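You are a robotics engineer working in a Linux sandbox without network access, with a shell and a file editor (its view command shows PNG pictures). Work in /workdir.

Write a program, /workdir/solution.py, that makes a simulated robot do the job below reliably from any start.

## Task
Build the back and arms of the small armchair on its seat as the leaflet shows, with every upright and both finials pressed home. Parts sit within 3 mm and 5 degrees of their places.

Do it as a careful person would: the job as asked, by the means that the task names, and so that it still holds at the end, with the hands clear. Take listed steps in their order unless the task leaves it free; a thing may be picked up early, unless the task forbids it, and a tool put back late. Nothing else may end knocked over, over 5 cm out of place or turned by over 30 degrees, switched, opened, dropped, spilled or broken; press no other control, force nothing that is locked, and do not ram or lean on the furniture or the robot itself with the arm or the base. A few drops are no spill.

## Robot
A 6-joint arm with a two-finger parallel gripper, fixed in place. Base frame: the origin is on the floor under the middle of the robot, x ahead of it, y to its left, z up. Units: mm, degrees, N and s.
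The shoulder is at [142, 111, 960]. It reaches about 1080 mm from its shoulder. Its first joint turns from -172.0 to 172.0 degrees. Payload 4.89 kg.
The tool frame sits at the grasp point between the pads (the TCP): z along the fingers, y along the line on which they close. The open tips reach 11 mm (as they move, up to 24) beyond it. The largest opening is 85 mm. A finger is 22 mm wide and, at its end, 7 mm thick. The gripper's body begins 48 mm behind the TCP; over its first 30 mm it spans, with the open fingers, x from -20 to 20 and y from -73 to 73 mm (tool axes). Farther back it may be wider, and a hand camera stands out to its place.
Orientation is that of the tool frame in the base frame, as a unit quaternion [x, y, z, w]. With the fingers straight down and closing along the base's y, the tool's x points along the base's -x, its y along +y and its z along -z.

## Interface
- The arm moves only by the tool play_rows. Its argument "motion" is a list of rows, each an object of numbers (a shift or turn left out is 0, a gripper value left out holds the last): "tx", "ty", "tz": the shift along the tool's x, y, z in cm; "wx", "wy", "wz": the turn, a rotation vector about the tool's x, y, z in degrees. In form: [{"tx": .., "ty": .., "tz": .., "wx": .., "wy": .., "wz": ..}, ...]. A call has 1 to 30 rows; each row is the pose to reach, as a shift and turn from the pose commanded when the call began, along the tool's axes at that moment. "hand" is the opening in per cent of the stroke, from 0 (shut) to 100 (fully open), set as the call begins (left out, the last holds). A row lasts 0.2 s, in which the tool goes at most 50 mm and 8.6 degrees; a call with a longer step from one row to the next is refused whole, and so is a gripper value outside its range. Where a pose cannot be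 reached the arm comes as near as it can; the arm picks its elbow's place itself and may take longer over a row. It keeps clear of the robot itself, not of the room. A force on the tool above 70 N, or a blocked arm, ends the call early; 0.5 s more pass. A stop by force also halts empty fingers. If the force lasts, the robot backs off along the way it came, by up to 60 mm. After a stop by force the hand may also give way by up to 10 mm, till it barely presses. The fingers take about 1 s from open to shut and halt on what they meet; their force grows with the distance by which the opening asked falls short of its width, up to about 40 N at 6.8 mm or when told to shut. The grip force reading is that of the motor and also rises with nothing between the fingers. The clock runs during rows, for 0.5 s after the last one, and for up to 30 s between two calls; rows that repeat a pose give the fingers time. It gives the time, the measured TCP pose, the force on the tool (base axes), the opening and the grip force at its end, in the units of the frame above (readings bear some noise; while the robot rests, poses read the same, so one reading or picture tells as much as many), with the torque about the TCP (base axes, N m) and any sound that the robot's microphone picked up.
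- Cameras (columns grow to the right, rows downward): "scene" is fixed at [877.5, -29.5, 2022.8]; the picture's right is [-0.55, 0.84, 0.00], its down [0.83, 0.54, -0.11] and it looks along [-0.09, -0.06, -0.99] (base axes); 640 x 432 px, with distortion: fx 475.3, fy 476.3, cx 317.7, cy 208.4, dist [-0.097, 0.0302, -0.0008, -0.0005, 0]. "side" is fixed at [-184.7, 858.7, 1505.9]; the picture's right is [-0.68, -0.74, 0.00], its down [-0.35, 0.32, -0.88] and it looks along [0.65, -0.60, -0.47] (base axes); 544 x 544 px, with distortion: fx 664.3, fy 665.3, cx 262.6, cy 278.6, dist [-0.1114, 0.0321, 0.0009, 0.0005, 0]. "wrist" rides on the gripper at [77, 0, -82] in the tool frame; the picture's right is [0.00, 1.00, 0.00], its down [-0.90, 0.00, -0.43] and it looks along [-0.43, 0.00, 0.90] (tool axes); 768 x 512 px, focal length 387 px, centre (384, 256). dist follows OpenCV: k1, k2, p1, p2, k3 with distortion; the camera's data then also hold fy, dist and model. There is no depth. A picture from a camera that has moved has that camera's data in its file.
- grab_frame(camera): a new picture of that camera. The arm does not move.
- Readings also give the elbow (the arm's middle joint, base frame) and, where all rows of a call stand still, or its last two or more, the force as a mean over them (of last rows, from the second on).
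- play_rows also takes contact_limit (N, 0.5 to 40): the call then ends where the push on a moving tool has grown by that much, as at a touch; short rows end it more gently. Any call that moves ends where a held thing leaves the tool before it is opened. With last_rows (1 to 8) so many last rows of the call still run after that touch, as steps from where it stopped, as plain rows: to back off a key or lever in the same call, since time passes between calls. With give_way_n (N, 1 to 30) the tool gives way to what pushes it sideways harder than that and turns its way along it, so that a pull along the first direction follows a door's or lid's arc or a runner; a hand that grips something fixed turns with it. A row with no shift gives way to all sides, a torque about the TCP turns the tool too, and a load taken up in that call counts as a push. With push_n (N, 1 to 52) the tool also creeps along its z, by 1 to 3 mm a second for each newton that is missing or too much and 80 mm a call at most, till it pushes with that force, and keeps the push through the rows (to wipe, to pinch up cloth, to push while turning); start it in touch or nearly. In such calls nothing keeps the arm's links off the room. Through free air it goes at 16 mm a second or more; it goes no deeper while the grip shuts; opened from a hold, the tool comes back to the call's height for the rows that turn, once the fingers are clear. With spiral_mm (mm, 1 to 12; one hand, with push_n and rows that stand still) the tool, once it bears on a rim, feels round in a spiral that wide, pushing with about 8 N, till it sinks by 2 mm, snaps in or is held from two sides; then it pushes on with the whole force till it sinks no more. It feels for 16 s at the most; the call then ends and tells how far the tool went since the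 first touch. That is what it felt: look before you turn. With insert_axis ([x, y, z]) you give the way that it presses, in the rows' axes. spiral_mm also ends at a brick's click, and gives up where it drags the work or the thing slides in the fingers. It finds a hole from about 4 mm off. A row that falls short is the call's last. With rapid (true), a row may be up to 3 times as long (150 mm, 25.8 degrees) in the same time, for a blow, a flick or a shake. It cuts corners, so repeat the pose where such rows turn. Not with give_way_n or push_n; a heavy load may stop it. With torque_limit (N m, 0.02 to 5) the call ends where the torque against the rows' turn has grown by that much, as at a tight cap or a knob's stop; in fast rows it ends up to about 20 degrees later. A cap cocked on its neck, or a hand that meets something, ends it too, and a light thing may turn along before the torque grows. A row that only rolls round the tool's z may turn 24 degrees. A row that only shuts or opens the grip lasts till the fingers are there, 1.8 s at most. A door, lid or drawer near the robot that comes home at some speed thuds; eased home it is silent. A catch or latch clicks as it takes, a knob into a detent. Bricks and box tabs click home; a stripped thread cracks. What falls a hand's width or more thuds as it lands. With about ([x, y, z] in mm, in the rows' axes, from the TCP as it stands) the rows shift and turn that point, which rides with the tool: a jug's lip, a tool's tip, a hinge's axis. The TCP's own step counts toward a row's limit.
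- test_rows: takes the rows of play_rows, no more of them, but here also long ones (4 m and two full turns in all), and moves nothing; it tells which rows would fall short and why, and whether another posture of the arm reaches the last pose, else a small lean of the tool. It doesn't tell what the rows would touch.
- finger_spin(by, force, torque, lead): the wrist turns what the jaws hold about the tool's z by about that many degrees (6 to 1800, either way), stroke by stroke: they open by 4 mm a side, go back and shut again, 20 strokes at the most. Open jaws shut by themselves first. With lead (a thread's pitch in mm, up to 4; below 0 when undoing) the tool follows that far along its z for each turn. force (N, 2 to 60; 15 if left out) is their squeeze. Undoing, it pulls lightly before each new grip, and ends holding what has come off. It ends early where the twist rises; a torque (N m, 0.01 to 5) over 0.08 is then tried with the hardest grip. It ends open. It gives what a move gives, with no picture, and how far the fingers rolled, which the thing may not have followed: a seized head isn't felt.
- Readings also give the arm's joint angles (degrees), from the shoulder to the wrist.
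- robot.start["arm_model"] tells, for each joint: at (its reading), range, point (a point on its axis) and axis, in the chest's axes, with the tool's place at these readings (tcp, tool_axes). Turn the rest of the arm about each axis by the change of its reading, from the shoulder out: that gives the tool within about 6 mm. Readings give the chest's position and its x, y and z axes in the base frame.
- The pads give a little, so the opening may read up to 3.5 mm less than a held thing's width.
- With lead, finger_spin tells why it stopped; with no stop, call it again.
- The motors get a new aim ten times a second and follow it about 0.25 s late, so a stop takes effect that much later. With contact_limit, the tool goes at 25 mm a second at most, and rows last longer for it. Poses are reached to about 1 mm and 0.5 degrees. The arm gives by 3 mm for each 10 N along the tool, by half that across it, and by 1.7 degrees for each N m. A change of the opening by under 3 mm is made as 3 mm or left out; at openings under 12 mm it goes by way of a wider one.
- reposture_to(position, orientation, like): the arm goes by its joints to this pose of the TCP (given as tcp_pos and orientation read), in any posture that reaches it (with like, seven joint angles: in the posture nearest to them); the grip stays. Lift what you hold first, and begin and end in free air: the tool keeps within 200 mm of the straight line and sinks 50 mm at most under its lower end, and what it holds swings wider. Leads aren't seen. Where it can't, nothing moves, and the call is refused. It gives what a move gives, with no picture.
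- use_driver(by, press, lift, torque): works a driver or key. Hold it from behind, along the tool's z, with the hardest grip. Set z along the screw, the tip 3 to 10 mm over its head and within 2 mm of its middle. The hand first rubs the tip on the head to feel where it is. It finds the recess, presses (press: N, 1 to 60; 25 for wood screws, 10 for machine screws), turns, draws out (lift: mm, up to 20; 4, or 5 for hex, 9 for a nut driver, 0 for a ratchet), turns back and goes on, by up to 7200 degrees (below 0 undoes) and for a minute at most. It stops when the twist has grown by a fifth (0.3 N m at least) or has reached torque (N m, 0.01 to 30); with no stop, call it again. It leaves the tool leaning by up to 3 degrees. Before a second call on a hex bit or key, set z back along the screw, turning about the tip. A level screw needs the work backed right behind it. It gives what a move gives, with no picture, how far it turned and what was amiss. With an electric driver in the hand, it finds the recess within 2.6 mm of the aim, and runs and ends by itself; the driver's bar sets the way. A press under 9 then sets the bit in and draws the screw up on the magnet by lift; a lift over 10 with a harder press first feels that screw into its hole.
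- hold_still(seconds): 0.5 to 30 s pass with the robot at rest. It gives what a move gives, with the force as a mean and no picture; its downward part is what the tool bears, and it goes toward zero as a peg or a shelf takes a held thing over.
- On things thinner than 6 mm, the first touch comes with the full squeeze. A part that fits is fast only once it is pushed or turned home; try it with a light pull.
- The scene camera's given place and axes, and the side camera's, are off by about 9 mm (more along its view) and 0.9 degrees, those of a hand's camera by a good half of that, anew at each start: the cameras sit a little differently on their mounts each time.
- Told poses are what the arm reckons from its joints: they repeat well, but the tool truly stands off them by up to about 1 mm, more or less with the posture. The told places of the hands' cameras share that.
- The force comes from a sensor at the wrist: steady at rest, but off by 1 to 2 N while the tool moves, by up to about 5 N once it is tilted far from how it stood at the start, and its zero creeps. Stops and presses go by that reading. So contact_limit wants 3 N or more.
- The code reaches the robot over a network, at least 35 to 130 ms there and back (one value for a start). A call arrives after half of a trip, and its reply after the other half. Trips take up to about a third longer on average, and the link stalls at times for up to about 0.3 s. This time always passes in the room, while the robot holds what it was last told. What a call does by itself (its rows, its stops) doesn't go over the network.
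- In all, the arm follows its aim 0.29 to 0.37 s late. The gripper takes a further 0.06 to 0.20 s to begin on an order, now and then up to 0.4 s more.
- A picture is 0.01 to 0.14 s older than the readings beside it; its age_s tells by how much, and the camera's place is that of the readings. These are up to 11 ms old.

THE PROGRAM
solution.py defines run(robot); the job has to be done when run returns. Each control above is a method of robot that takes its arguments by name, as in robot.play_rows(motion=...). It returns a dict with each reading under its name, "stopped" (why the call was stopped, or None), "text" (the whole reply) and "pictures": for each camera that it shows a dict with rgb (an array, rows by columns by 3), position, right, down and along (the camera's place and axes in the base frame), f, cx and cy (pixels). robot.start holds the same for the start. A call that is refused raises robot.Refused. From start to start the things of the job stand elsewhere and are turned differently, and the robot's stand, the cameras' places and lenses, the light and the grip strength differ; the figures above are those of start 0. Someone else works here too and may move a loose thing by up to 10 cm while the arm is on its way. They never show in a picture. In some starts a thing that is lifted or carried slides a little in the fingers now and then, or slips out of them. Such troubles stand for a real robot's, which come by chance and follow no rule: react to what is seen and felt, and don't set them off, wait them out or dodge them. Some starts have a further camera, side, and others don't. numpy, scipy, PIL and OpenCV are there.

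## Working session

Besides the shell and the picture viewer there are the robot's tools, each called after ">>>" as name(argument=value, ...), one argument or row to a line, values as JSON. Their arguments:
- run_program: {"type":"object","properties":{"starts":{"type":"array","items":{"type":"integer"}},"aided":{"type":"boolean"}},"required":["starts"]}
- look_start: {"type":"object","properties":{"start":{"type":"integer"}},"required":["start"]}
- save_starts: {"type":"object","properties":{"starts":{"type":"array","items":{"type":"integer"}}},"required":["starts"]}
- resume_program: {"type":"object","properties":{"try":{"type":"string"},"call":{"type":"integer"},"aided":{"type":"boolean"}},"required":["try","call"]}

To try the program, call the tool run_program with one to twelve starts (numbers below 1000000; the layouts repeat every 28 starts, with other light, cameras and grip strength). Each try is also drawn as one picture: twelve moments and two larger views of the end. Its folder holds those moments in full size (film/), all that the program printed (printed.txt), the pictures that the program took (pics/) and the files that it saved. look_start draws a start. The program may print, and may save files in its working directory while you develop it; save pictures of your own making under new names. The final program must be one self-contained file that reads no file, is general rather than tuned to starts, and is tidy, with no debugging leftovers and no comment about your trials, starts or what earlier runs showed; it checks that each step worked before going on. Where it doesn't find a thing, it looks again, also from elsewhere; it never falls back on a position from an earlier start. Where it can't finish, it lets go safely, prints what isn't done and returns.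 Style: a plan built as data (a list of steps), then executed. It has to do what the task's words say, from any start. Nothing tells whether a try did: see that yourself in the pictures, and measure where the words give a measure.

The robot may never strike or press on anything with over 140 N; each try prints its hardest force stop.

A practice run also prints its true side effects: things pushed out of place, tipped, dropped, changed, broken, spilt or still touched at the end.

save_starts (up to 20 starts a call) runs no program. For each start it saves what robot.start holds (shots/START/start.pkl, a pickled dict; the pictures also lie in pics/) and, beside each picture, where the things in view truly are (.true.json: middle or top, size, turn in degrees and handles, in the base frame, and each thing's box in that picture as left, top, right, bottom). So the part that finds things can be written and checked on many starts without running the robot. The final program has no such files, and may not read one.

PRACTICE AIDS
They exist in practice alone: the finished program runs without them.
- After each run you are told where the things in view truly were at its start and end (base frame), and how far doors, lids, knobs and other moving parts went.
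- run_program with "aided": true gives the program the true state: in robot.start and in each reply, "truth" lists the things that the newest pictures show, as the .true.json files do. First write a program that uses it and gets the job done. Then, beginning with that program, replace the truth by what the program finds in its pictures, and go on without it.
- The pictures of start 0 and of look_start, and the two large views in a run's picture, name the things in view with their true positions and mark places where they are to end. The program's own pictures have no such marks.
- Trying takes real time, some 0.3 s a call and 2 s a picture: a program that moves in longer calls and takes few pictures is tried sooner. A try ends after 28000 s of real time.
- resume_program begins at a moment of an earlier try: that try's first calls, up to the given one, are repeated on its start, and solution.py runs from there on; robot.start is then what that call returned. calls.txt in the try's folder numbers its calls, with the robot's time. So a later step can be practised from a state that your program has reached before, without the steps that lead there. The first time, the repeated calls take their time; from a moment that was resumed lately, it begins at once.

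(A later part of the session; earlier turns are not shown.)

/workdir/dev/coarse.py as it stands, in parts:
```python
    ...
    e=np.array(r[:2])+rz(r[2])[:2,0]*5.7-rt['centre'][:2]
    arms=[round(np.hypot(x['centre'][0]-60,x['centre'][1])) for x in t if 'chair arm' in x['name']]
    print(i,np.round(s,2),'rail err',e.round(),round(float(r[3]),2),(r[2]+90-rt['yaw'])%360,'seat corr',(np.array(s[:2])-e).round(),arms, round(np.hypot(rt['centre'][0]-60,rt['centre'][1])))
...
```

View /workdir/pics/m.png

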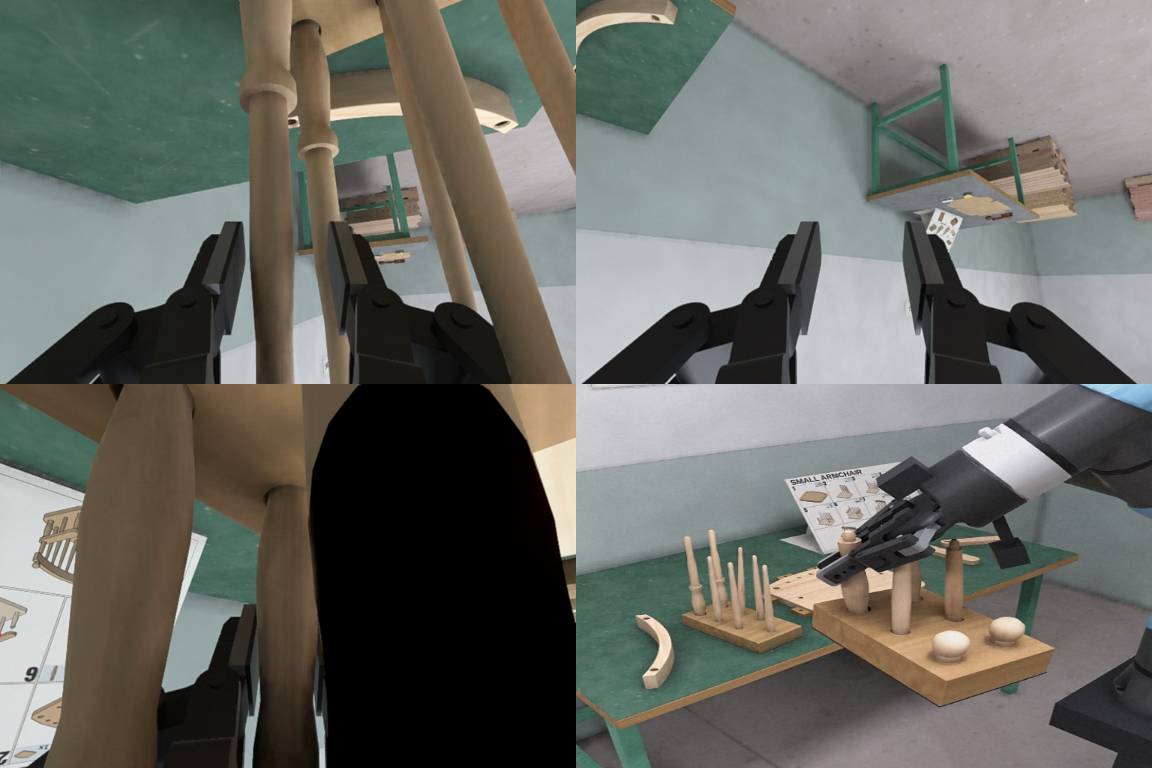

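```bash
cd /workdir; cat > dev/p1_geometry.py <<'EOF'
"""Builds the back and arms of the small armchair on its seat, in the leaflet's order.

The fixed camera finds things roughly; the wrist camera, calibrated on the seat's holes, finds them
exactly, both where they lie and in the fingers. Units: mm, degrees, N. Poses are 4x4 matrices.
"""
from dataclasses import dataclass, field

import cv2
import numpy as np
from scipy.ndimage import gaussian_filter1d, map_coordinates
from scipy.optimize import least_squares
from scipy.spatial.transform import Rotation


class Trouble(Exception):
    """A step did not work out."""


# ---------------------------------------------------------------- frames

UP = np.array([0.0, 0.0, 1.0])
FINGERS_DOWN = np.diag([-1.0, 1.0, -1.0, 1.0])
inverse = np.linalg.inv
norm = np.linalg.norm


def frame(x=0.0, y=0.0, z=0.0, yaw=0.0, lean=0.0, roll=0.0):
    """A pose; a positive lean swings its downward axis toward its heading."""
    pose = np.eye(4)
    pose[:3, :3] = Rotation.from_euler("ZYX", [yaw, -lean, roll], degrees=True).as_matrix()
    pose[:3, 3] = x, y, z
    return pose


def coordinates(pose):
    """The arguments of frame() that give this pose."""
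    yaw, pitch, roll = Rotation.from_matrix(pose[:3, :3]).as_euler("ZYX", degrees=True)
    return np.array([*pose[:3, 3], yaw, -pitch, roll])


def nudge(step):
    """The pose of a shift and a rotation vector."""
    pose = np.eye(4)
    pose[:3, :3] = Rotation.from_rotvec(step[3:], degrees=True).as_matrix()
    pose[:3, 3] = step[:3]
    return pose


def difference(a, b):
    """The shift and rotation vector that lead from pose a to pose b, in a's axes."""
    step = inverse(a) @ b
    return np.r_[step[:3, 3], Rotation.from_matrix(step[:3, :3]).as_rotvec(degrees=True)]


def moved(pose, points):
    return np.asarray(points, float) @ pose[:3, :3].T + pose[:3, 3]


def raised(pose, height):
    return frame(z=height) @ pose


def unit(vectors):
    return vectors / norm(vectors, axis=-1, keepdims=True)


def wrapped(angle):
    return (angle + 180) % 360 - 180


def arc(x, y, radius, first=0, last=360, count=12):
    angles = np.radians(np.linspace(first, last, count, endpoint=last - first < 360))
    return np.c_[x + radius * np.cos(angles), y + radius * np.sin(angles)]


def at_height(outline, z):
    return np.c_[outline, np.broadcast_to(z, len(outline))]


def mirrored(half):
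    return np.vstack([half, half[::-1] * [1, -1]])


def rectangle(x, y, length, width):
    return np.array([[1, 1], [-1, 1], [-1, -1], [1, -1]]) * [length / 2, width / 2] + [x, y]


# ---------------------------------------------------------------- the kit

class Board:
    """A flat part: an anticlockwise outline, raised from z = 0 to its height."""

    def __init__(self, name, outline, height, convex_pieces=None):
        self.name, self.outline, self.height = name, outline, height
        self.pieces = [self.solid(piece, height) for piece in convex_pieces or [outline]]
        sides = np.roll(outline, -1, axis=0) - outline
        lengths = norm(sides, axis=1)
        marks = np.arange(1.0, lengths.sum(), 3.0)
        index = np.searchsorted(np.cumsum(lengths), marks)
        back = (np.cumsum(lengths)[index] - marks)[:, None]
        along = unit(sides[index])
        self.rim = outline[index] + sides[index] - back * along
        self.outward = at_height(along[:, ::-1] * [1, -1], 0)

    @staticmethod
    def solid(outline, height):
        return np.vstack([at_height(outline, 0), at_height(outline, height)])

    def silhouette(self, eye):
        """Points on the contour as seen from the eye, and their outward directions."""
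        side_shows = np.sum((eye[:2] - self.rim) * self.outward[:, :2], axis=1) > 0
        return at_height(self.rim, np.where(side_shows, 0, self.height)), self.outward


class Turning:
    """A turned part: (height, radius) pairs from its foot up, and the height it is held at."""

    def __init__(self, name, profile, held_at):
        self.name, self.held_at = name, held_at
        self.profile = np.array(profile, float)
        self.height = self.profile[-1, 0]
        rings = [at_height(arc(0, 0, radius), z) for z, radius in profile]
        self.pieces = [np.vstack(pair) for pair in zip(rings, rings[1:])]

    def radius(self, z):
        return np.interp(z, *self.profile.T)

    def silhouette(self, eye):
        """Points on the contour as seen from the eye, and their outward directions."""
        levels = np.r_[np.arange(0, 8, 0.5), np.arange(8, self.height, 2.0), self.profile[:, 0]]
        levels = np.unique(levels)
        circle = arc(0, 0, 1, count=72)
        skin = np.vstack([at_height(circle * self.radius(z), z) for z in levels])
        depth = unit(-eye * [1, 1, 0])
        side = np.cross(depth, UP)
        marks = np.arange(4, self.height - 3, min(2.0, self.height / 30))
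        marks = marks[np.abs(self.radius(marks + 2) - self.radius(marks - 2)) < 1.5]
        points = [np.outer(sign * self.radius(marks), side) + np.outer(marks, UP) for sign in (-1, 1)]
        outward = [np.tile(sign * side, (len(marks), 1)) for sign in (-1, 1)]
        for end, sign in ((0, -1), (self.height, 1)):
            sight = unit(end * UP - eye)
            beyond = sign * unit(UP - sight * sight[2])
            near = skin[np.abs(skin[:, 2] - end) < 15]
            seen = (near - eye) / ((near - eye) @ sight)[:, None]
            fan = arc(0, 0, 1, -60, 60, 13) @ [beyond, side]
            points.append(near[np.argmax(seen @ fan.T, axis=0)])
            outward.append(fan)
        return np.vstack(points), np.vstack(outward)


def bow(y):
    """How far the chair's back curves out behind the line of its posts."""
    return 26 * (1 - (y / 120) ** 2)


def bowed(y, offset):
    return np.c_[bow(y) + offset, y]


def rail_outline(y):
    return np.vstack([bowed(y, 10.3), bowed(y, -10.3)[::-1]])


LONG_SPINDLE = Turning("long spindle", [(0, 2.5), (2, 4), (16, 4), (16.1, 6), (45, 7.4), (75, 7.5),
                                        (205, 4), (226, 4), (230, 2)], 100)
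BACK_POST = Turning("back post", [(0, 4.5), (2, 6), (16, 6), (16.1, 9), (28, 10), (55, 13), (90, 11),
                                  (104, 9.5), (110, 12), (121, 12), (121.1, 8), (182, 8), (212, 6),
                                  (269, 6), (271, 5)], 140)
SHORT_SPINDLE = Turning("short spindle", [(0, 2.5), (2, 4), (16, 4), (16.1, 6), (55, 7.5), (121, 6),
                                          (121.1, 4), (128, 4), (132, 2)], 100)
ARM_STUMP = Turning("arm stump", [(0, 3.5), (2, 5), (16, 5), (16.1, 8), (52, 11), (103, 8), (121, 9),
                                  (121.1, 5), (128, 5), (132, 3)], 100)
FINIAL = Turning("ball finial", [(0, 9), (4, 9.5), (6.5, 8.5), (10, 11.8), (16.5, 13.4), (23, 11.8),
                                 (28, 7), (30, 1)], 17)
CHAIR_ARM = Board("chair arm", mirrored(np.vstack([arc(0.2, 0.1, 16.4, 0, 89), arc(-175, 0.5, 20, 89, 180)])), 18)
RAIL_STATIONS = np.linspace(-141.5, 141.5, 25)
CREST_RAIL = Board("crest rail", rail_outline(RAIL_STATIONS), 42,
                   [rail_outline(RAIL_STATIONS[i:i + 3]) for i in range(0, 24, 2)])
TALL_RACK = Board("tall rack", rectangle(0, 0, 220, 110), 36)
SHORT_RACK = Board("short rack", rectangle(0, 0, 170, 110), 36)
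SEAT = Board("seat", mirrored(np.vstack([bowed(np.linspace(0.1, 120, 9), 26), arc(-2, 120, 29, 25, 90),
                                         arc(-174, 119, 30, 90, 180)])), 22)
SEAT.pieces += [Board.solid(cleat * [1, sign], 14) for sign in (-1, 1) for cleat in (
    rectangle(-26, 158, 44, 18), rectangle(-133, 158, 44, 18), rectangle(59, 43, 18, 44), rectangle(-213, 43, 18, 44))]

# What each rack holds, as (shape, x, y, z) in the rack's frame.
STOCK = {
    TALL_RACK: [(LONG_SPINDLE, -84, 0, 8)] + [(shape, x, y, 8) for shape, x in (
        (LONG_SPINDLE, -28), (LONG_SPINDLE, 28), (BACK_POST, 84)) for y in (-28, 28)],
    SHORT_RACK: [(shape, x, y, z) for shape, x, z in (
        (FINIAL, -56, 36), (SHORT_SPINDLE, 0, 8), (ARM_STUMP, 56, 8)) for y in (-28, 28)],
}

# The seat's frame lies on the table midway between the posts, x toward the back.
HOLE_DEPTH = 16
FOOT = SEAT.height - HOLE_DEPTH
SIDES = (-120, 120)
SPINDLE_ROW = (-76, -38, 0, 38, 76)
SEAT_HOLES = np.array([(bow(y), y, 5) for y in SPINDLE_ROW]
                      + [(x, y, radius) for x, radius in ((0, 7), (-83, 5), (-166, 6)) for y in SIDES])
TABLE_HEIGHT = 740


@dataclass(eq=False)
class Thing:
    """Something on the table; its pose is relative to its carrier, if it has one."""
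    shape: object
    pose: np.ndarray
    carrier: object = None
    load: list = field(default_factory=list)

    @property
    def place(self):
        return self.pose if self.carrier is None else self.carrier.place @ self.pose

    def put(self, pose, carrier=None):
        if self.carrier is not None:
            self.carrier.load.remove(self)
        self.pose, self.carrier = pose, carrier
        if carrier is not None:
            carrier.load.append(self)

    def pieces(self):
        """Its convex pieces and those of its load, in its own frame."""
        return self.shape.pieces + [moved(part.pose, piece) for part in self.load for piece in part.pieces()]


def stocked_rack(shape):
    rack = Thing(shape, np.eye(4))
    for part, x, y, z in STOCK[shape]:
        Thing(part, np.eye(4)).put(frame(x, y, z), rack)
    return rack


EOF
cat > dev/p2_vision.py <<'EOF'
# ---------------------------------------------------------------- seeing

TABLE_AREA = (480, -900, 1220, 760)
FINGER_ROW = 288


class View:
    """A picture with its camera; rows from `last_row` on are hidden by the fingers."""

    def __init__(self, picture, last_row=None):
        self.told = np.eye(4)
        axes = np.array([picture["right"], picture["down"], picture["along"]], float).T
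        self.told[:3, :3] = Rotation.from_matrix(axes).as_matrix()
        self.told[:3, 3] = picture["position"]
        self.pose = self.told
        self.focus = np.array([picture["f"], picture.get("fy", picture["f"])])
        self.centre = np.array([picture["cx"], picture["cy"]])
        self.distortion = picture.get("dist", np.zeros(5))
        self.rgb = np.asarray(picture["rgb"], np.float32)
        self.size = np.array([self.rgb.shape[1], last_row or self.rgb.shape[0]])

    @property
    def eye(self):
        return self.pose[:3, 3]

    def project(self, points):
        local = (np.asarray(points) - self.eye) @ self.pose[:3, :3]
        x, y = np.moveaxis(local[..., :2] / np.maximum(local[..., 2:], 1), -1, 0)
        k1, k2, p1, p2, k3 = self.distortion
        r2 = np.minimum(x * x + y * y, 2)
        gain = 1 + r2 * (k1 + r2 * (k2 + r2 * k3))
        bent = np.stack([x * gain + 2 * p1 * x * y + p2 * (r2 + 2 * x * x),
                         y * gain + 2 * p2 * x * y + p1 * (r2 + 2 * y * y)], axis=-1)
        return bent * self.focus + self.centre

    def shows(self, pixels, border=2):
        return np.all((pixels > border) & (pixels < self.size - border), axis=-1)

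    @staticmethod
    def sample(image, pixels):
        return map_coordinates(image, [pixels[..., 1], pixels[..., 0]], order=1, mode="nearest")

    def redness(self):
        colour = cv2.GaussianBlur(self.rgb, (0, 0), 0.6) + 6
        red, green, blue = np.moveaxis(colour, -1, 0)
        return (red - green) / (red + green), (red - blue) / (red + blue)

    def woodness(self):
        """1 on wood, -1 on the green table."""
        over_green, over_blue = self.redness()
        return np.clip(np.minimum(over_green / 0.03, (over_blue - 0.04) / 0.06), -1, 1)

    def brightness(self):
        return cv2.GaussianBlur(self.rgb[..., 1:].mean(axis=2), (0, 0), 0.5)


class Chart:
    """A grid over a level plane."""

    def __init__(self, area, cell, z=0.0):
        self.corner, self.cell, self.z = np.array(area[:2], float), cell, z
        x, y = np.meshgrid(np.arange(area[0], area[2], cell), np.arange(area[1], area[3], cell))
        self.points = np.stack([x, y, np.full(x.shape, float(z))], axis=-1)
        self.shape = x.shape

    @classmethod
    def around(cls, point, span, cell, z=0.0):
        half = cell * np.ceil(span / cell)
        return cls((*(point[:2] - half), *(point[:2] + half + cell / 2)), cell, z)

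    def lay_out(self, view, image):
        """The image as it falls on the plane, and 0 where the view doesn't reach."""
        pixels = view.project(self.points)
        return (view.sample(image, pixels) * view.shows(pixels, 0)).astype(np.float32)

    def paint(self, image, points, value):
        hull = cv2.convexHull(np.round((points[:, :2] - self.corner) / self.cell * 16).astype(np.int32))
        cv2.fillConvexPoly(image, hull, float(value), shift=4)

    def shadow(self, pieces, pose, eye):
        """The cells that the pieces hide from the eye."""
        mask = np.zeros(self.shape, np.float32)
        for piece in pieces:
            sight = moved(pose, piece) - eye
            self.paint(mask, eye + sight * np.clip((self.z - eye[2]) / np.minimum(sight[:, 2:], -1), 0, 8), 1)
        return mask

    def grown(self, image, margin):
        size = 2 * int(round(margin / self.cell)) + 1
        return cv2.dilate(image, cv2.getStructuringElement(cv2.MORPH_ELLIPSE, (size, size)))

    def best_match(self, image, stencils, allowed=1):
        """The (score, x, y, yaw) at which one of the stencils, keyed by yaw, fits best."""
        best = (-np.inf, 0, 0, 0)
        for yaw, stencil in stencils:
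            scores = cv2.filter2D(image, -1, stencil, borderType=cv2.BORDER_CONSTANT) * allowed
            cell = np.unravel_index(np.argmax(scores), scores.shape)
            best = max(best, (float(scores[cell]), *self.points[cell][:2], float(yaw)))
        return best


def match_shape(chart, wood, pieces, yaws, eye, anchor=None, within=np.inf):
    """Finds pieces on a chart of woodness, as they would look at the anchor or right under the eye.

    Returns the wood that they explain (cm2), its share of their contour, and their pose.
    """
    anchor = eye if anchor is None else anchor
    base = frame(*anchor[:2], chart.z)
    reach = max(norm(piece[:, :2], axis=1).max() for piece in pieces)
    height = max(piece[:, 2].max() for piece in pieces)
    slant = (norm(anchor[:2] - eye[:2]) + reach) * height / max(eye[2] - chart.z - height, 100)
    patch = Chart.around(anchor, reach + slant + 25, chart.cell, chart.z)

    def inside(yaw):
        return patch.shadow(pieces, base @ frame(yaw=yaw), eye)

    def stencil(yaw):
        mask = inside(yaw)
        return mask - 0.5 * (patch.grown(mask, 16) - patch.grown(mask, 4))

    allowed = norm(chart.points[..., :2] - anchor[:2], axis=-1) < within
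    score, x, y, yaw = chart.best_match(wood, ((yaw, stencil(yaw)) for yaw in yaws), allowed)
    return score * chart.cell ** 2 / 100, score / np.abs(stencil(yaw)).sum(), frame(x, y, chart.z, yaw)


def match_holes(view, near, z):
    """The seat's pose to a few mm, by the pattern of its dark holes."""
    chart = Chart.around(near, 330, 2.0, z + SEAT.height)
    light = chart.lay_out(view, view.brightness())
    ground = cv2.medianBlur(np.clip(light, 0, 255).astype(np.uint8), 15).astype(np.float32)
    on_wood = cv2.medianBlur((chart.lay_out(view, view.woodness()) > 0).astype(np.uint8), 15)
    dark = cv2.GaussianBlur(np.clip(1 - light / (ground + 1), 0, 0.6) * on_wood, (0, 0), 1.2)
    patch = Chart.around(np.zeros(2), 215, chart.cell)

    def stencil(yaw):
        mask = np.zeros(patch.shape, np.float32)
        for x, y, _ in moved(frame(yaw=yaw), SEAT_HOLES):
            patch.paint(mask, arc(x, y, 2), 1)
        return mask / mask.sum()

    score, x, y, yaw = chart.best_match(dark, ((yaw, stencil(yaw)) for yaw in range(-180, 180, 2)))
    return frame(x, y, z, yaw) if score > 0.25 else None


def hole_centre(view, light, guess, radius):
    """The pixel at the middle of a seat hole's rim, or None where it doesn't show clearly."""
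    patch = Chart.around(guess, 13, 0.5, guess[2])
    if not view.shows(view.project(patch.points)).all():
        return None
    values = patch.lay_out(view, light)
    ground = np.median(values)
    if values.min() > 0.6 * ground:
        return None
    blurred = cv2.GaussianBlur(np.minimum(values, 0.8 * ground), (0, 0), 5)
    centre = patch.points[np.unravel_index(blurred.argmin(), blurred.shape)].copy()
    spokes = at_height(arc(0, 0, 1, count=48), 0)
    radii = np.arange(radius + 4, radius - 3, -0.1)
    for _ in range(3):
        values = view.sample(light, view.project(centre + spokes[:, None] * radii[:, None]))
        fall = -gaussian_filter1d(values, 2.5, axis=1, order=1)
        past_rim = np.cumsum(values < 0.86 * np.median(values[:, :8]), axis=1) > 0
        steepest = np.argmax(past_rim[:, :-1] & (np.diff(fall, axis=1) <= 0), axis=1)
        rim = (centre + spokes * radii[steepest, None])[steepest > 0, :2]
        if len(rim) < 40:
            return None
        circle = least_squares(lambda c: norm(rim - c[:2], axis=1) - c[2], [*centre[:2], radius],
                               loss="soft_l1", f_scale=0.15)
        centre[:2] = circle.x[:2]
    clear = np.median(np.abs(circle.fun)) < 0.3 and abs(circle.x[2] - radius) < 0.7
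    return view.project(centre) if clear else None


def calibrate(views, seat):
    """Fits the wrist camera's true mounting and the seat's pose to the holes in all views."""
    holes = at_height(SEAT_HOLES[:, :2], SEAT.height)
    sightings = []
    for view in views:
        light = view.brightness()
        for hole, radius in zip(holes, SEAT_HOLES[:, 2]):
            pixel = hole_centre(view, light, moved(seat, hole), radius)
            if pixel is not None:
                sightings.append((view, hole, pixel))
    if len(sightings) < 4 * len(views):
        raise Trouble("the seat's holes don't show clearly")

    def misfit(x):
        pose = seat @ frame(*x[6:])
        for view in views:
            view.pose = view.told @ nudge(x[:6])
        errors = [view.project(moved(pose, hole)) - pixel for view, hole, pixel in sightings]
        return np.r_[np.ravel(errors), x[:3] / 10, x[3:6], (pose[2, 3] - TABLE_HEIGHT) / 2]

    fit = least_squares(misfit, np.zeros(10), loss="soft_l1", f_scale=0.5)
    return nudge(fit.x[:6]), seat @ frame(*fit.x[6:]), np.median(np.abs(misfit(fit.x)))


def find_edges(view, pixels, normals, span, on_green):
    """How far along each normal the clearest edge lies, and whether there is one."""
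    steps = np.arange(-span - 2, span + 2.01, 0.25)
    lines = pixels[:, None] + normals[:, None] * steps[:, None]
    colours = np.stack([view.sample(view.rgb[..., c], lines) for c in range(3)], axis=-1)
    slopes = 4 * gaussian_filter1d(colours, 3, axis=1, order=1)
    strength = slopes[..., 1] - slopes[..., 0] if on_green else norm(slopes, axis=-1) / 2
    peaks = (strength >= np.roll(strength, 1, axis=1)) & (strength > np.roll(strength, -1, axis=1))
    peaks &= np.abs(steps) <= span
    best = np.argmax(peaks * np.sqrt(np.maximum(strength, 0)) * np.exp(-0.5 * (steps / span) ** 2), axis=1)
    rows = np.arange(len(best))
    before, peak, after = (strength[rows, np.clip(best + k, 0, len(steps) - 1)] for k in (-1, 0, 1))
    offsets = steps[best] + 0.125 * (after - before) / np.maximum(2 * peak - before - after, 1e-6)
    return offsets, peaks[rows, best] & (peak > 1.5)


def fit_contour(views, shape, pose, spread, span, on_green=True, pivot=np.eye(4), usable=None):
    """Refines a pose by the shape's contour; returns it and the share of the contour that fits.

    spread: the expected error of each shift and turn about the pivot; span: the search in pixels.
    """
    spread = np.array(spread, float)
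    x = np.zeros(6)

    def posed(x):
        return pose @ pivot @ nudge(x * spread) @ inverse(pivot)

    for search in (span, span, max(span / 2, 2), max(span / 4, 2), 2):
        found, expected = [], 0
        for view in views:
            points, outward = shape.silhouette(moved(inverse(posed(x)), view.eye))
            pixels = view.project(moved(posed(x), points))
            along = np.cross(outward, points - moved(inverse(posed(x)), view.eye))
            tangents = unit(view.project(moved(posed(x), points + 0.1 * unit(along))) - pixels)
            normals = tangents[:, ::-1] * [1, -1]
            away = view.project(moved(posed(x), points + 0.1 * outward)) - pixels
            normals *= np.sign(np.sum(normals * away, axis=1))[:, None]
            keep = view.shows(pixels, 4) & (usable(points) if usable else True)
            expected += keep.sum()
            offsets, clear = find_edges(view, pixels, normals, search, on_green)
            keep &= clear
            found.append((view, points[keep], normals[keep], (pixels + normals * offsets[:, None])[keep]))

        def misfit(x):
            return np.concatenate([np.sum((view.project(moved(posed(x), points)) - edges) * normals, axis=1)
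                                   for view, points, normals, edges in found])

        for _ in range(6):
            errors = misfit(x)
            slopes = np.stack([(misfit(x + 1e-3 * axis) - errors) / 1e-3 for axis in np.eye(6)], axis=1)
            weighted = slopes.T / (1 + (errors / (search / 4)) ** 2) / search
            x = x - np.linalg.solve(weighted @ slopes + np.eye(6), weighted @ errors + x)
    return posed(x), np.sum(np.abs(misfit(x)) < 1.2) / max(expected, 20)


EOF
cat > dev/p3_motion.py <<'EOF'
# ---------------------------------------------------------------- moving

BASE_AXIS = np.array([60.0, 0.0, 960.0])
ARM_LENGTH, WRIST_OFFSET, WRIST_LINK, TOOL_LENGTH = 817.0, 134.0, 99.7, 241.7
CAMERA = np.array([77.0, 0.0, -82.0])
STROKE = 85.0


def posture(pose):
    """The arm at this tool pose: spare reach, first joint, wrist bend, last joint, wrist housings."""
    axis = pose[:3, 2]
    wrist = pose[:3, 3] - TOOL_LENGTH * axis - BASE_AXIS
    swing = np.arctan2(wrist[1], wrist[0]) - np.arcsin(min(WRIST_OFFSET / norm(wrist[:2]), 1))
    left = np.array([-np.sin(swing), np.cos(swing), 0])
    out = unit(np.cross(axis, left))
    housings = wrist - WRIST_LINK * out - np.outer([0, 0.5, 1], WRIST_OFFSET * left)
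    roll = -np.degrees(np.arctan2(-out @ pose[:3, 1], -out @ pose[:3, 0]))
    return (ARM_LENGTH - norm(housings[2]), np.degrees(swing), np.degrees(np.arccos(left @ axis)), roll,
            np.vstack([housings, wrist - WRIST_LINK / 2 * out, wrist]) + BASE_AXIS)


def reachable(pose, spare=8):
    slack, _, bend, roll, _ = posture(pose)
    return spare < slack < 540 and 22 < bend < 158 and abs(roll) < 168


def block(low, high, pitch=9):
    axes = [np.linspace(a, b, int(abs(b - a) // pitch) + 2) for a, b in zip(low, high)]
    return np.stack(np.meshgrid(*axes), axis=-1).reshape(-1, 3)


def tip_reach(gap):
    """How far the finger tips stand out beyond the TCP."""
    return 24 - 13 * (gap / STROKE) ** 2


def hand_points(gap):
    """Points all over the gripper and its camera, in the tool frame."""
    tip, half = tip_reach(gap), gap / 2
    finger = np.vstack([block((-11, half, tip - 38), (11, half + 11, tip)),
                        block((-15, half, tip - 60), (15, half + 28, tip - 38)),
                        block((-19, 0, -98), (19, 66 + gap / 12, tip - 62))])
    body = np.vstack([at_height(arc(0, 0, 40, count=20), z) for z in range(-95, -250, -12)])
    return np.vstack([finger, finger * [1, -1, 1], body,
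                      block((-56, -18, -125), (-32, 18, -76)), block((40, -14, -122), (98, 14, -80))])


class Relief:
    """The height of everything on the table, for keeping the hand clear."""

    def __init__(self, table, things, leaflet):
        self.chart = Chart(TABLE_AREA, 3.0)
        self.table = table
        self.heights = (table + leaflet).astype(np.float32)
        pieces = [moved(thing.place, piece) for thing in things for piece in thing.pieces()]
        for piece in sorted(pieces, key=lambda piece: piece[:, 2].max()):
            self.chart.paint(self.heights, piece, piece[:, 2].max())
        self.widened = {}

    def room(self, points, margin):
        """The least height of the points over anything within the margin around them."""
        if margin not in self.widened:
            self.widened[margin] = self.chart.grown(self.heights, margin)
        cells = np.round((points[:, 1::-1] - self.chart.corner[::-1]) / self.chart.cell).astype(int)
        rows, columns = np.clip(cells, 0, np.array(self.chart.shape) - 1).T
        return (points[:, 2] - self.widened[margin][rows, columns]).min()

    def allows(self, pose, points, margin, over=None, spare=8):
        """Whether the arm reaches this pose with these points of the tool frame and its wrist clear."""
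        return (reachable(pose, spare) and self.room(posture(pose)[4], 70) > 70
                and self.room(moved(pose, points), margin) > (margin if over is None else over))


def hand_coordinates(pose):
    """Coordinates of a tool pose, with the yaw counted the way the last joint can turn to it."""
    values = coordinates(pose @ FINGERS_DOWN)
    _, swing, _, roll, _ = posture(pose)
    values[3] = swing - roll + wrapped(values[3] - swing + roll)
    return values


def between(a, b, step, turn, eased=False):
    """Tool poses on the line between two sets of hand coordinates."""
    count = max(norm(b[:3] - a[:3]) / step, np.abs(b[3:] - a[3:]).sum() / turn)
    count = int(count * (1.6 if eased else 1)) + 1 + eased
    shares = np.arange(1, count + 1) / count
    if eased:
        shares = (1 - np.cos(np.pi * shares)) / 2
    return [frame(*(a + share * (b - a))) @ FINGERS_DOWN for share in shares]


def route(start, goal, relief, points):
    """Corners of a free way: straight, or else up, drawn in toward the base as need be, and down."""
    a, b = hand_coordinates(start), hand_coordinates(goal)
    known = {}

    def free(first, last, margin):
        key = (*first, *last, margin)
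        if key not in known:
            known[key] = all(relief.allows(pose, points, margin, spare=2) for pose in between(first, last, 9, 3))
        return known[key]

    def ways_out(end, height):
        for pull in (0, 60, 120, 200, 280):
            top = end - np.r_[pull * unit(end[:2] - BASE_AXIS[:2]), min(end[2] - height, 0), 0, 0, 0]
            for share in (1, 0.5, 0) if pull else (1,):
                corner = np.r_[end[:2], end[2] + share * (top[2] - end[2]), end[3:]]
                if free(end, corner, 4) and free(corner, top, 4) and free(top, top, 24):
                    yield pull, [corner, top]
                    break

    if free(a, b, 24):
        return [a, b]
    for height in relief.table + np.arange(90, 480, 40):
        pairs = [(pull_a + pull_b, [a, *out, *back[::-1], b])
                 for pull_a, out in ways_out(a, height) for pull_b, back in ways_out(b, height)]
        for _, corners in sorted(pairs, key=lambda pair: pair[0]):
            if free(corners[2], corners[3], 24):
                return corners
    raise Trouble("there is no free way for the hand")


class Hand:
    """The gripper, moved relative to its measured pose."""

    def __init__(self, robot):
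        self.robot, self.reading = robot, robot.start
        self.heard = ""

    @property
    def pose(self):
        pose = frame(*self.reading["tcp_pos"])
        pose[:3, :3] = Rotation.from_quat(self.reading["orientation"]).as_matrix()
        return pose

    @property
    def gap(self):
        return self.reading["finger_gap"]

    @property
    def force(self):
        return np.array(self.reading.get("mean force", self.reading["contact_force"]))

    def play(self, steps, **options):
        """Plays shifts and turns in the tool's axes; returns whether they ran to their end."""
        names = ("tx", "ty", "tz", "wx", "wy", "wz")
        rows = [dict(zip(names, map(float, step / [10, 10, 10, 1, 1, 1]))) for step in np.array(steps)]
        self.reading = self.robot.play_rows(motion=rows, **options)
        self.heard += str(self.reading.get("heard", ""))
        return not self.reading["stopped"]

    def follow(self, poses, **options):
        for first in range(0, len(poses), 27):
            steps = [difference(self.pose, pose) for pose in poses[first:first + 27]]
            if not self.play(steps + steps[-1:] * 2, **options):
                return False
        return True

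    def glide(self, goal, step=40):
        """Moves straight through free air."""
        poses = between(hand_coordinates(self.pose), hand_coordinates(goal), step, 7, eased=True)
        if not self.follow(poses):
            raise Trouble(f"the hand was stopped: {self.reading['stopped']}")
        if norm(self.pose[:3, 3] - goal[:3, 3]) > 12:
            raise Trouble("the hand fell short of its goal")

    def settle(self, goal):
        """Glides to the goal and trims off what error is left."""
        for _ in range(3):
            self.glide(goal, 15)
            error = difference(self.pose, goal)
            if norm(error[:3]) < 0.6 and norm(error[3:]) < 0.25:
                return

    def shift(self, way, step, limit=None):
        """Moves by a vector in base axes; returns False where the push grew by the limit."""
        count = int(norm(way) / step) + 1
        local = np.r_[np.asarray(way) @ self.pose[:3, :3], 0, 0, 0] / count
        options = {"contact_limit": limit} if limit else {}
        for done in range(0, count, 27):
            steps = [local * (k + 1) for k in range(min(27, count - done))]
            if not self.play(steps + steps[-1:] * 3, **options):
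                return False
        return True

    def rest(self):
        self.play(np.zeros((3, 6)))

    def set_gap(self, gap):
        self.play(np.zeros((6, 6)), hand=min(100.0, 100 * gap / STROKE))


EOF
cat > dev/t_scene.py <<'EOF'
import pickle,json,time
exec(open('dev/p1_geometry.py').read()+open('dev/p2_vision.py').read()+open('dev/p3_motion.py').read())
L=pickle.load(open('/workdir/runs/005_start0/log.pkl','rb'))
V=[View(r['pictures']['wrist'],316) for n,r in L]
t=time.time(); seat=match_holes(V[0],np.array([800,-40.]),740); print(coordinates(seat),time.time()-t)
for sub in ([0,1,3,7],[0,1,2,6,4],list(range(14))):
    s=seat
    for v in V: v.pose=v.told
    for k in range(2):
        t=time.time(); m,s,e=calibrate([V[i] for i in sub],s); print(difference(np.eye(4),m).round(2),coordinates(s).round(2),e,time.time()-t)
for v in V: v.pose=v.told@m
z=s[2,3]
for shape,ids,p in [(CHAIR_ARM,[18,19,20],frame(929,-426,z,0)),(CHAIR_ARM,[18,19,20],frame(899,-503,z,62)),(CREST_RAIL,[25,26,27],frame(790,432,z,244)),(TALL_RACK,[21,22,23,24],frame(778,250,z,7)),(SHORT_RACK,[14,15,16,17],frame(787,-302,z,-6))]:
    for i in ids:
        t=time.time(); v=V[i]; g=p@frame(12,-9,0,5); ch=Chart.around(g[:3,3],300,2,z)
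        a,sh,q=match_shape(ch,ch.lay_out(v,v.woodness()),shape.pieces,coordinates(g)[3]+np.arange(-12,13,2),v.eye,g[:3,3],50)
        f,share=fit_contour([v],shape,q,[10,10,0,0,0,5],8)
        print(shape.name,i,round(a),round(sh,2),coordinates(q)[[0,1,3]].round(1),coordinates(f)[[0,1,3]].round(2),round(share,2),round(time.time()-t,1))
EOF
python3 dev/t_scene.py
```

```text
[888. -52. 740.   0.  -0.   0.] 2.121114492416382
[ 0.52  2.98  5.27 -0.85  0.05 -0.  ] [ 8.9784e+02 -5.1320e+01  7.3957e+02  9.0000e-02 -0.0000e+00  0.0000e+00] 0.09393252244535688 0.5275542736053467
[ 0.86  3.09  5.49 -0.81 -0.02 -0.02] [ 8.9785e+02 -5.1420e+01  7.3949e+02  8.0000e-02 -0.0000e+00  0.0000e+00] 0.15764096905576253 0.55830979347229
[ 0.78  3.03  5.24 -0.84  0.02 -0.01] [ 8.9783e+02 -5.1360e+01  7.3970e+02  1.0000e-01 -0.0000e+00  0.0000e+00] 0.10826118430739484 0.6117331981658936
[ 0.72  3.12  5.25 -0.82 -0.02  0.09] [ 8.9780e+02 -5.1620e+01  7.3968e+02 -2.0000e-02 -0.0000e+00  0.0000e+00] 0.13312552231104746 0.6856083869934082
[ 0.5   2.7   5.43 -0.89 -0.    0.18] [ 8.9785e+02 -5.1770e+01  7.3964e+02 -1.3000e-01 -0.0000e+00  0.0000e+00] 0.17461008767679687 1.3335697650909424
[ 0.44  2.82  5.43 -0.87  0.    0.19] [ 8.9786e+02 -5.1760e+01  7.3971e+02 -1.3000e-01 -0.0000e+00  0.0000e+00] 0.19318455316757915 1.532313346862793
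chair arm 18 123 0.88 [ 929. -429.   -1.] [ 9.2812e+02 -4.2825e+02 -2.5000e-01] 0.92 0.2
chair arm 19 112 0.89 [ 929. -429.   -1.] [ 9.2961e+02 -4.2758e+02 -2.2000e-01] 0.97 0.2
chair arm 20 62 0.46 [ 929. -425.    1.] [ 9.3031e+02 -4.2738e+02 -1.7000e-01] 1.0 0.2
chair arm 18 60 0.41 [ 896.6 -506.6   63. ] [ 898.02 -505.19   62.4 ] 1.0 0.2
chair arm 19 135 0.88 [ 896.6 -504.6   63. ] [ 898.1  -504.6    62.08] 0.99 0.2
chair arm 20 138 0.88 [ 896.6 -504.6   63. ] [ 898.17 -505.33   62.24] 0.84 0.2
crest rail 25 161 0.96 [ 796.7  431.2 -115. ] [ 791.61  432.29 -116.2 ] 0.97 0.2
crest rail 26 141 0.94 [ 796.7  431.2 -115. ] [ 792.75  432.01 -115.97] 0.98 0.2
crest rail 27 148 0.91 [ 790.7  433.2 -117. ] [ 791.69  431.33 -116.23] 0.94 0.2
tall rack 21 379 0.9 [781.  248.5   6. ] [768.97 247.97   6.66] 0.68 0.2
tall rack 22 385 0.89 [779.  250.5   8. ] [776.69 249.11   6.63] 0.71 0.2
tall rack 23 402 0.91 [777.  252.5   8. ] [776.27 249.29   6.58] 0.75 0.2
tall rack 24 277 0.78 [807.  252.5   6. ] [795.73 250.58   6.48] 0.53 0.2
short rack 14 270 0.94 [ 786.  -302.2   -5. ] [ 786.72 -303.26   -5.88] 0.91 0.2
short rack 15 254 0.74 [ 838.  -304.2   -3. ] [ 831.62 -307.77   -5.75] 0.53 0.2
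short rack 16 267 0.72 [ 796.  -304.2   -7. ] [ 786.73 -303.17   -5.7 ] 0.63 0.2
short rack 17 336 0.87 [ 790.  -320.2    5. ] [ 790.77 -315.57    5.03] 0.12 0.2
```

```bash
cd /workdir; cat > dev/t_col.py <<'EOF'
import pickle,json,time
exec(open('dev/p1_geometry.py').read()+open('dev/p2_vision.py').read())
np.set_printoptions(suppress=True,linewidth=200)
for i in range(0,28):
    d=pickle.load(open(f'shots/{i}/start.pkl','rb')); v=View(d['pictures']['scene'])
    t=json.load(open(f'shots/{i}/pics/000_scene.true.json'))['things']
    g,b=v.redness(); ch=Chart(TABLE_AREA,3,740); G=ch.lay_out(v,g); B=ch.lay_out(v,b); Lm=ch.lay_out(v,v.brightness())
    tab=G<np.percentile(G,25)+0.03
    ng=(G>np.median(G[tab])/2)
    X,Y=ch.points[...,0],ch.points[...,1]
    lf=ng&(X>1080)&(X<1160)&(Y>-500)&(Y<-330)
    st=np.mean([x['centre'] for x in t if 'short' in x['name']],0)
    rk=ng&(np.hypot(X-st[0],Y-st[1])<35); se=ng&(np.hypot(X-790,Y-st[1]-250)<60)
    print(i,*[f'{n} {np.median(G[m]):.2f} {np.median(B[m]):.2f} {np.median(Lm[m]):.0f} |' for n,m in (('tab',tab),('leaf',lf),('seat',se),('rack',rk))], f'tab95 {np.percentile(G[~ng&(X<1000)&(X>680)&(abs(Y+80)<500)],90):.2f}')
EOF
python3 dev/t_col.py
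```

```text
0 tab -0.13 -0.07 105 | leaf 0.02 0.03 216 | seat 0.05 0.12 216 | rack 0.13 0.27 107 | tab95 -0.11
1 tab -0.16 -0.09 76 | leaf 0.00 0.01 167 | seat 0.07 0.15 161 | rack 0.11 0.27 86 | tab95 -0.13
2 tab -0.16 -0.08 77 | leaf -0.00 0.02 173 | seat 0.07 0.17 128 | rack 0.11 0.27 81 | tab95 -0.14
3 tab -0.15 -0.03 74 | leaf 0.02 0.07 176 | seat 0.08 0.22 117 | rack 0.13 0.33 82 | tab95 -0.12
4 tab -0.12 -0.02 80 | leaf 0.04 0.08 186 | seat 0.10 0.21 159 | rack 0.16 0.34 82 | tab95 -0.09
5 tab -0.14 -0.06 70 | leaf 0.01 0.04 143 | seat 0.08 0.18 134 | rack 0.12 0.28 74 | tab95 -0.12
6 tab -0.14 -0.05 78 | leaf 0.02 0.05 180 | seat 0.09 0.19 142 | rack 0.13 0.31 79 | tab95 -0.12
7 tab -0.14 -0.06 80 | leaf 0.02 0.04 163 | seat 0.08 0.18 155 | rack 0.13 0.30 92 | tab95 -0.11
8 tab -0.13 -0.04 82 | leaf 0.03 0.06 176 | seat 0.08 0.19 170 | rack 0.14 0.31 92 | tab95 -0.11
9 tab -0.16 -0.08 82 | leaf 0.01 0.03 185 | seat 0.07 0.16 158 | rack 0.12 0.29 92 | tab95 -0.13
10 tab -0.14 -0.05 84 | leaf 0.02 0.05 200 | seat 0.08 0.18 183 | rack 0.13 0.31 104 | tab95 -0.12
11 tab -0.15 -0.10 81 | leaf 0.00 0.01 185 | seat 0.07 0.14 172 | rack 0.11 0.26 96 | tab95 -0.13
12 tab -0.16 -0.08 72 | leaf -0.01 0.03 156 | seat 0.06 0.16 148 | rack 0.11 0.28 81 | tab95 -0.14
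13 tab -0.12 -0.02 85 | leaf 0.04 0.08 185 | seat 0.09 0.20 182 | rack 0.15 0.33 100 | tab95 -0.09
14 tab -0.15 -0.05 69 | leaf 0.02 0.06 159 | seat 0.08 0.19 142 | rack 0.13 0.32 68 | tab95 -0.12
15 tab -0.15 -0.09 78 | leaf 0.01 0.02 178 | seat 0.08 0.15 163 | rack 0.12 0.27 72 | tab95 -0.12
16 tab -0.19 -0.13 77 | leaf -0.02 -0.02 171 | seat 0.04 0.12 149 | rack 0.09 0.23 88 | tab95 -0.16
17 tab -0.16 -0.04 79 | leaf 0.01 0.06 177 | seat 0.07 0.19 170 | rack 0.12 0.32 91 | tab95 -0.13
18 tab -0.14 -0.03 69 | leaf 0.02 0.07 158 | seat 0.06 0.17 74 | rack 0.14 0.33 66 | tab95 -0.11
19 tab -0.16 -0.08 51 | leaf 0.00 0.03 120 | seat 0.05 0.14 112 | rack 0.11 0.29 61 | tab95 -0.14
20 tab -0.14 -0.04 65 | leaf 0.02 0.06 145 | seat 0.02 0.06 34 | rack 0.13 0.32 57 | tab95 -0.12
21 tab -0.15 -0.06 78 | leaf 0.01 0.04 176 | seat 0.07 0.18 159 | rack 0.12 0.30 80 | tab95 -0.12
22 tab -0.15 -0.05 88 | leaf 0.01 0.05 189 | seat 0.07 0.18 183 | rack 0.12 0.31 97 | tab95 -0.12
23 tab -0.15 -0.09 108 | leaf -0.00 0.00 177 | seat 0.06 0.14 175 | rack 0.10 0.24 123 | tab95 -0.13
24 tab -0.15 -0.05 80 | leaf 0.01 0.06 180 | seat 0.07 0.18 165 | rack 0.12 0.31 91 | tab95 -0.13
25 tab -0.14 -0.05 80 | leaf 0.02 0.05 183 | seat 0.08 0.19 170 | rack 0.13 0.31 73 | tab95 -0.12
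26 tab -0.16 -0.10 84 | leaf -0.00 0.01 194 | seat 0.06 0.14 180 | rack 0.11 0.26 98 | tab95 -0.13
27 tab -0.13 -0.03 77 | leaf 0.04 0.08 168 | seat 0.10 0.21 160 | rack 0.15 0.34 85 | tab95 -0.11
```

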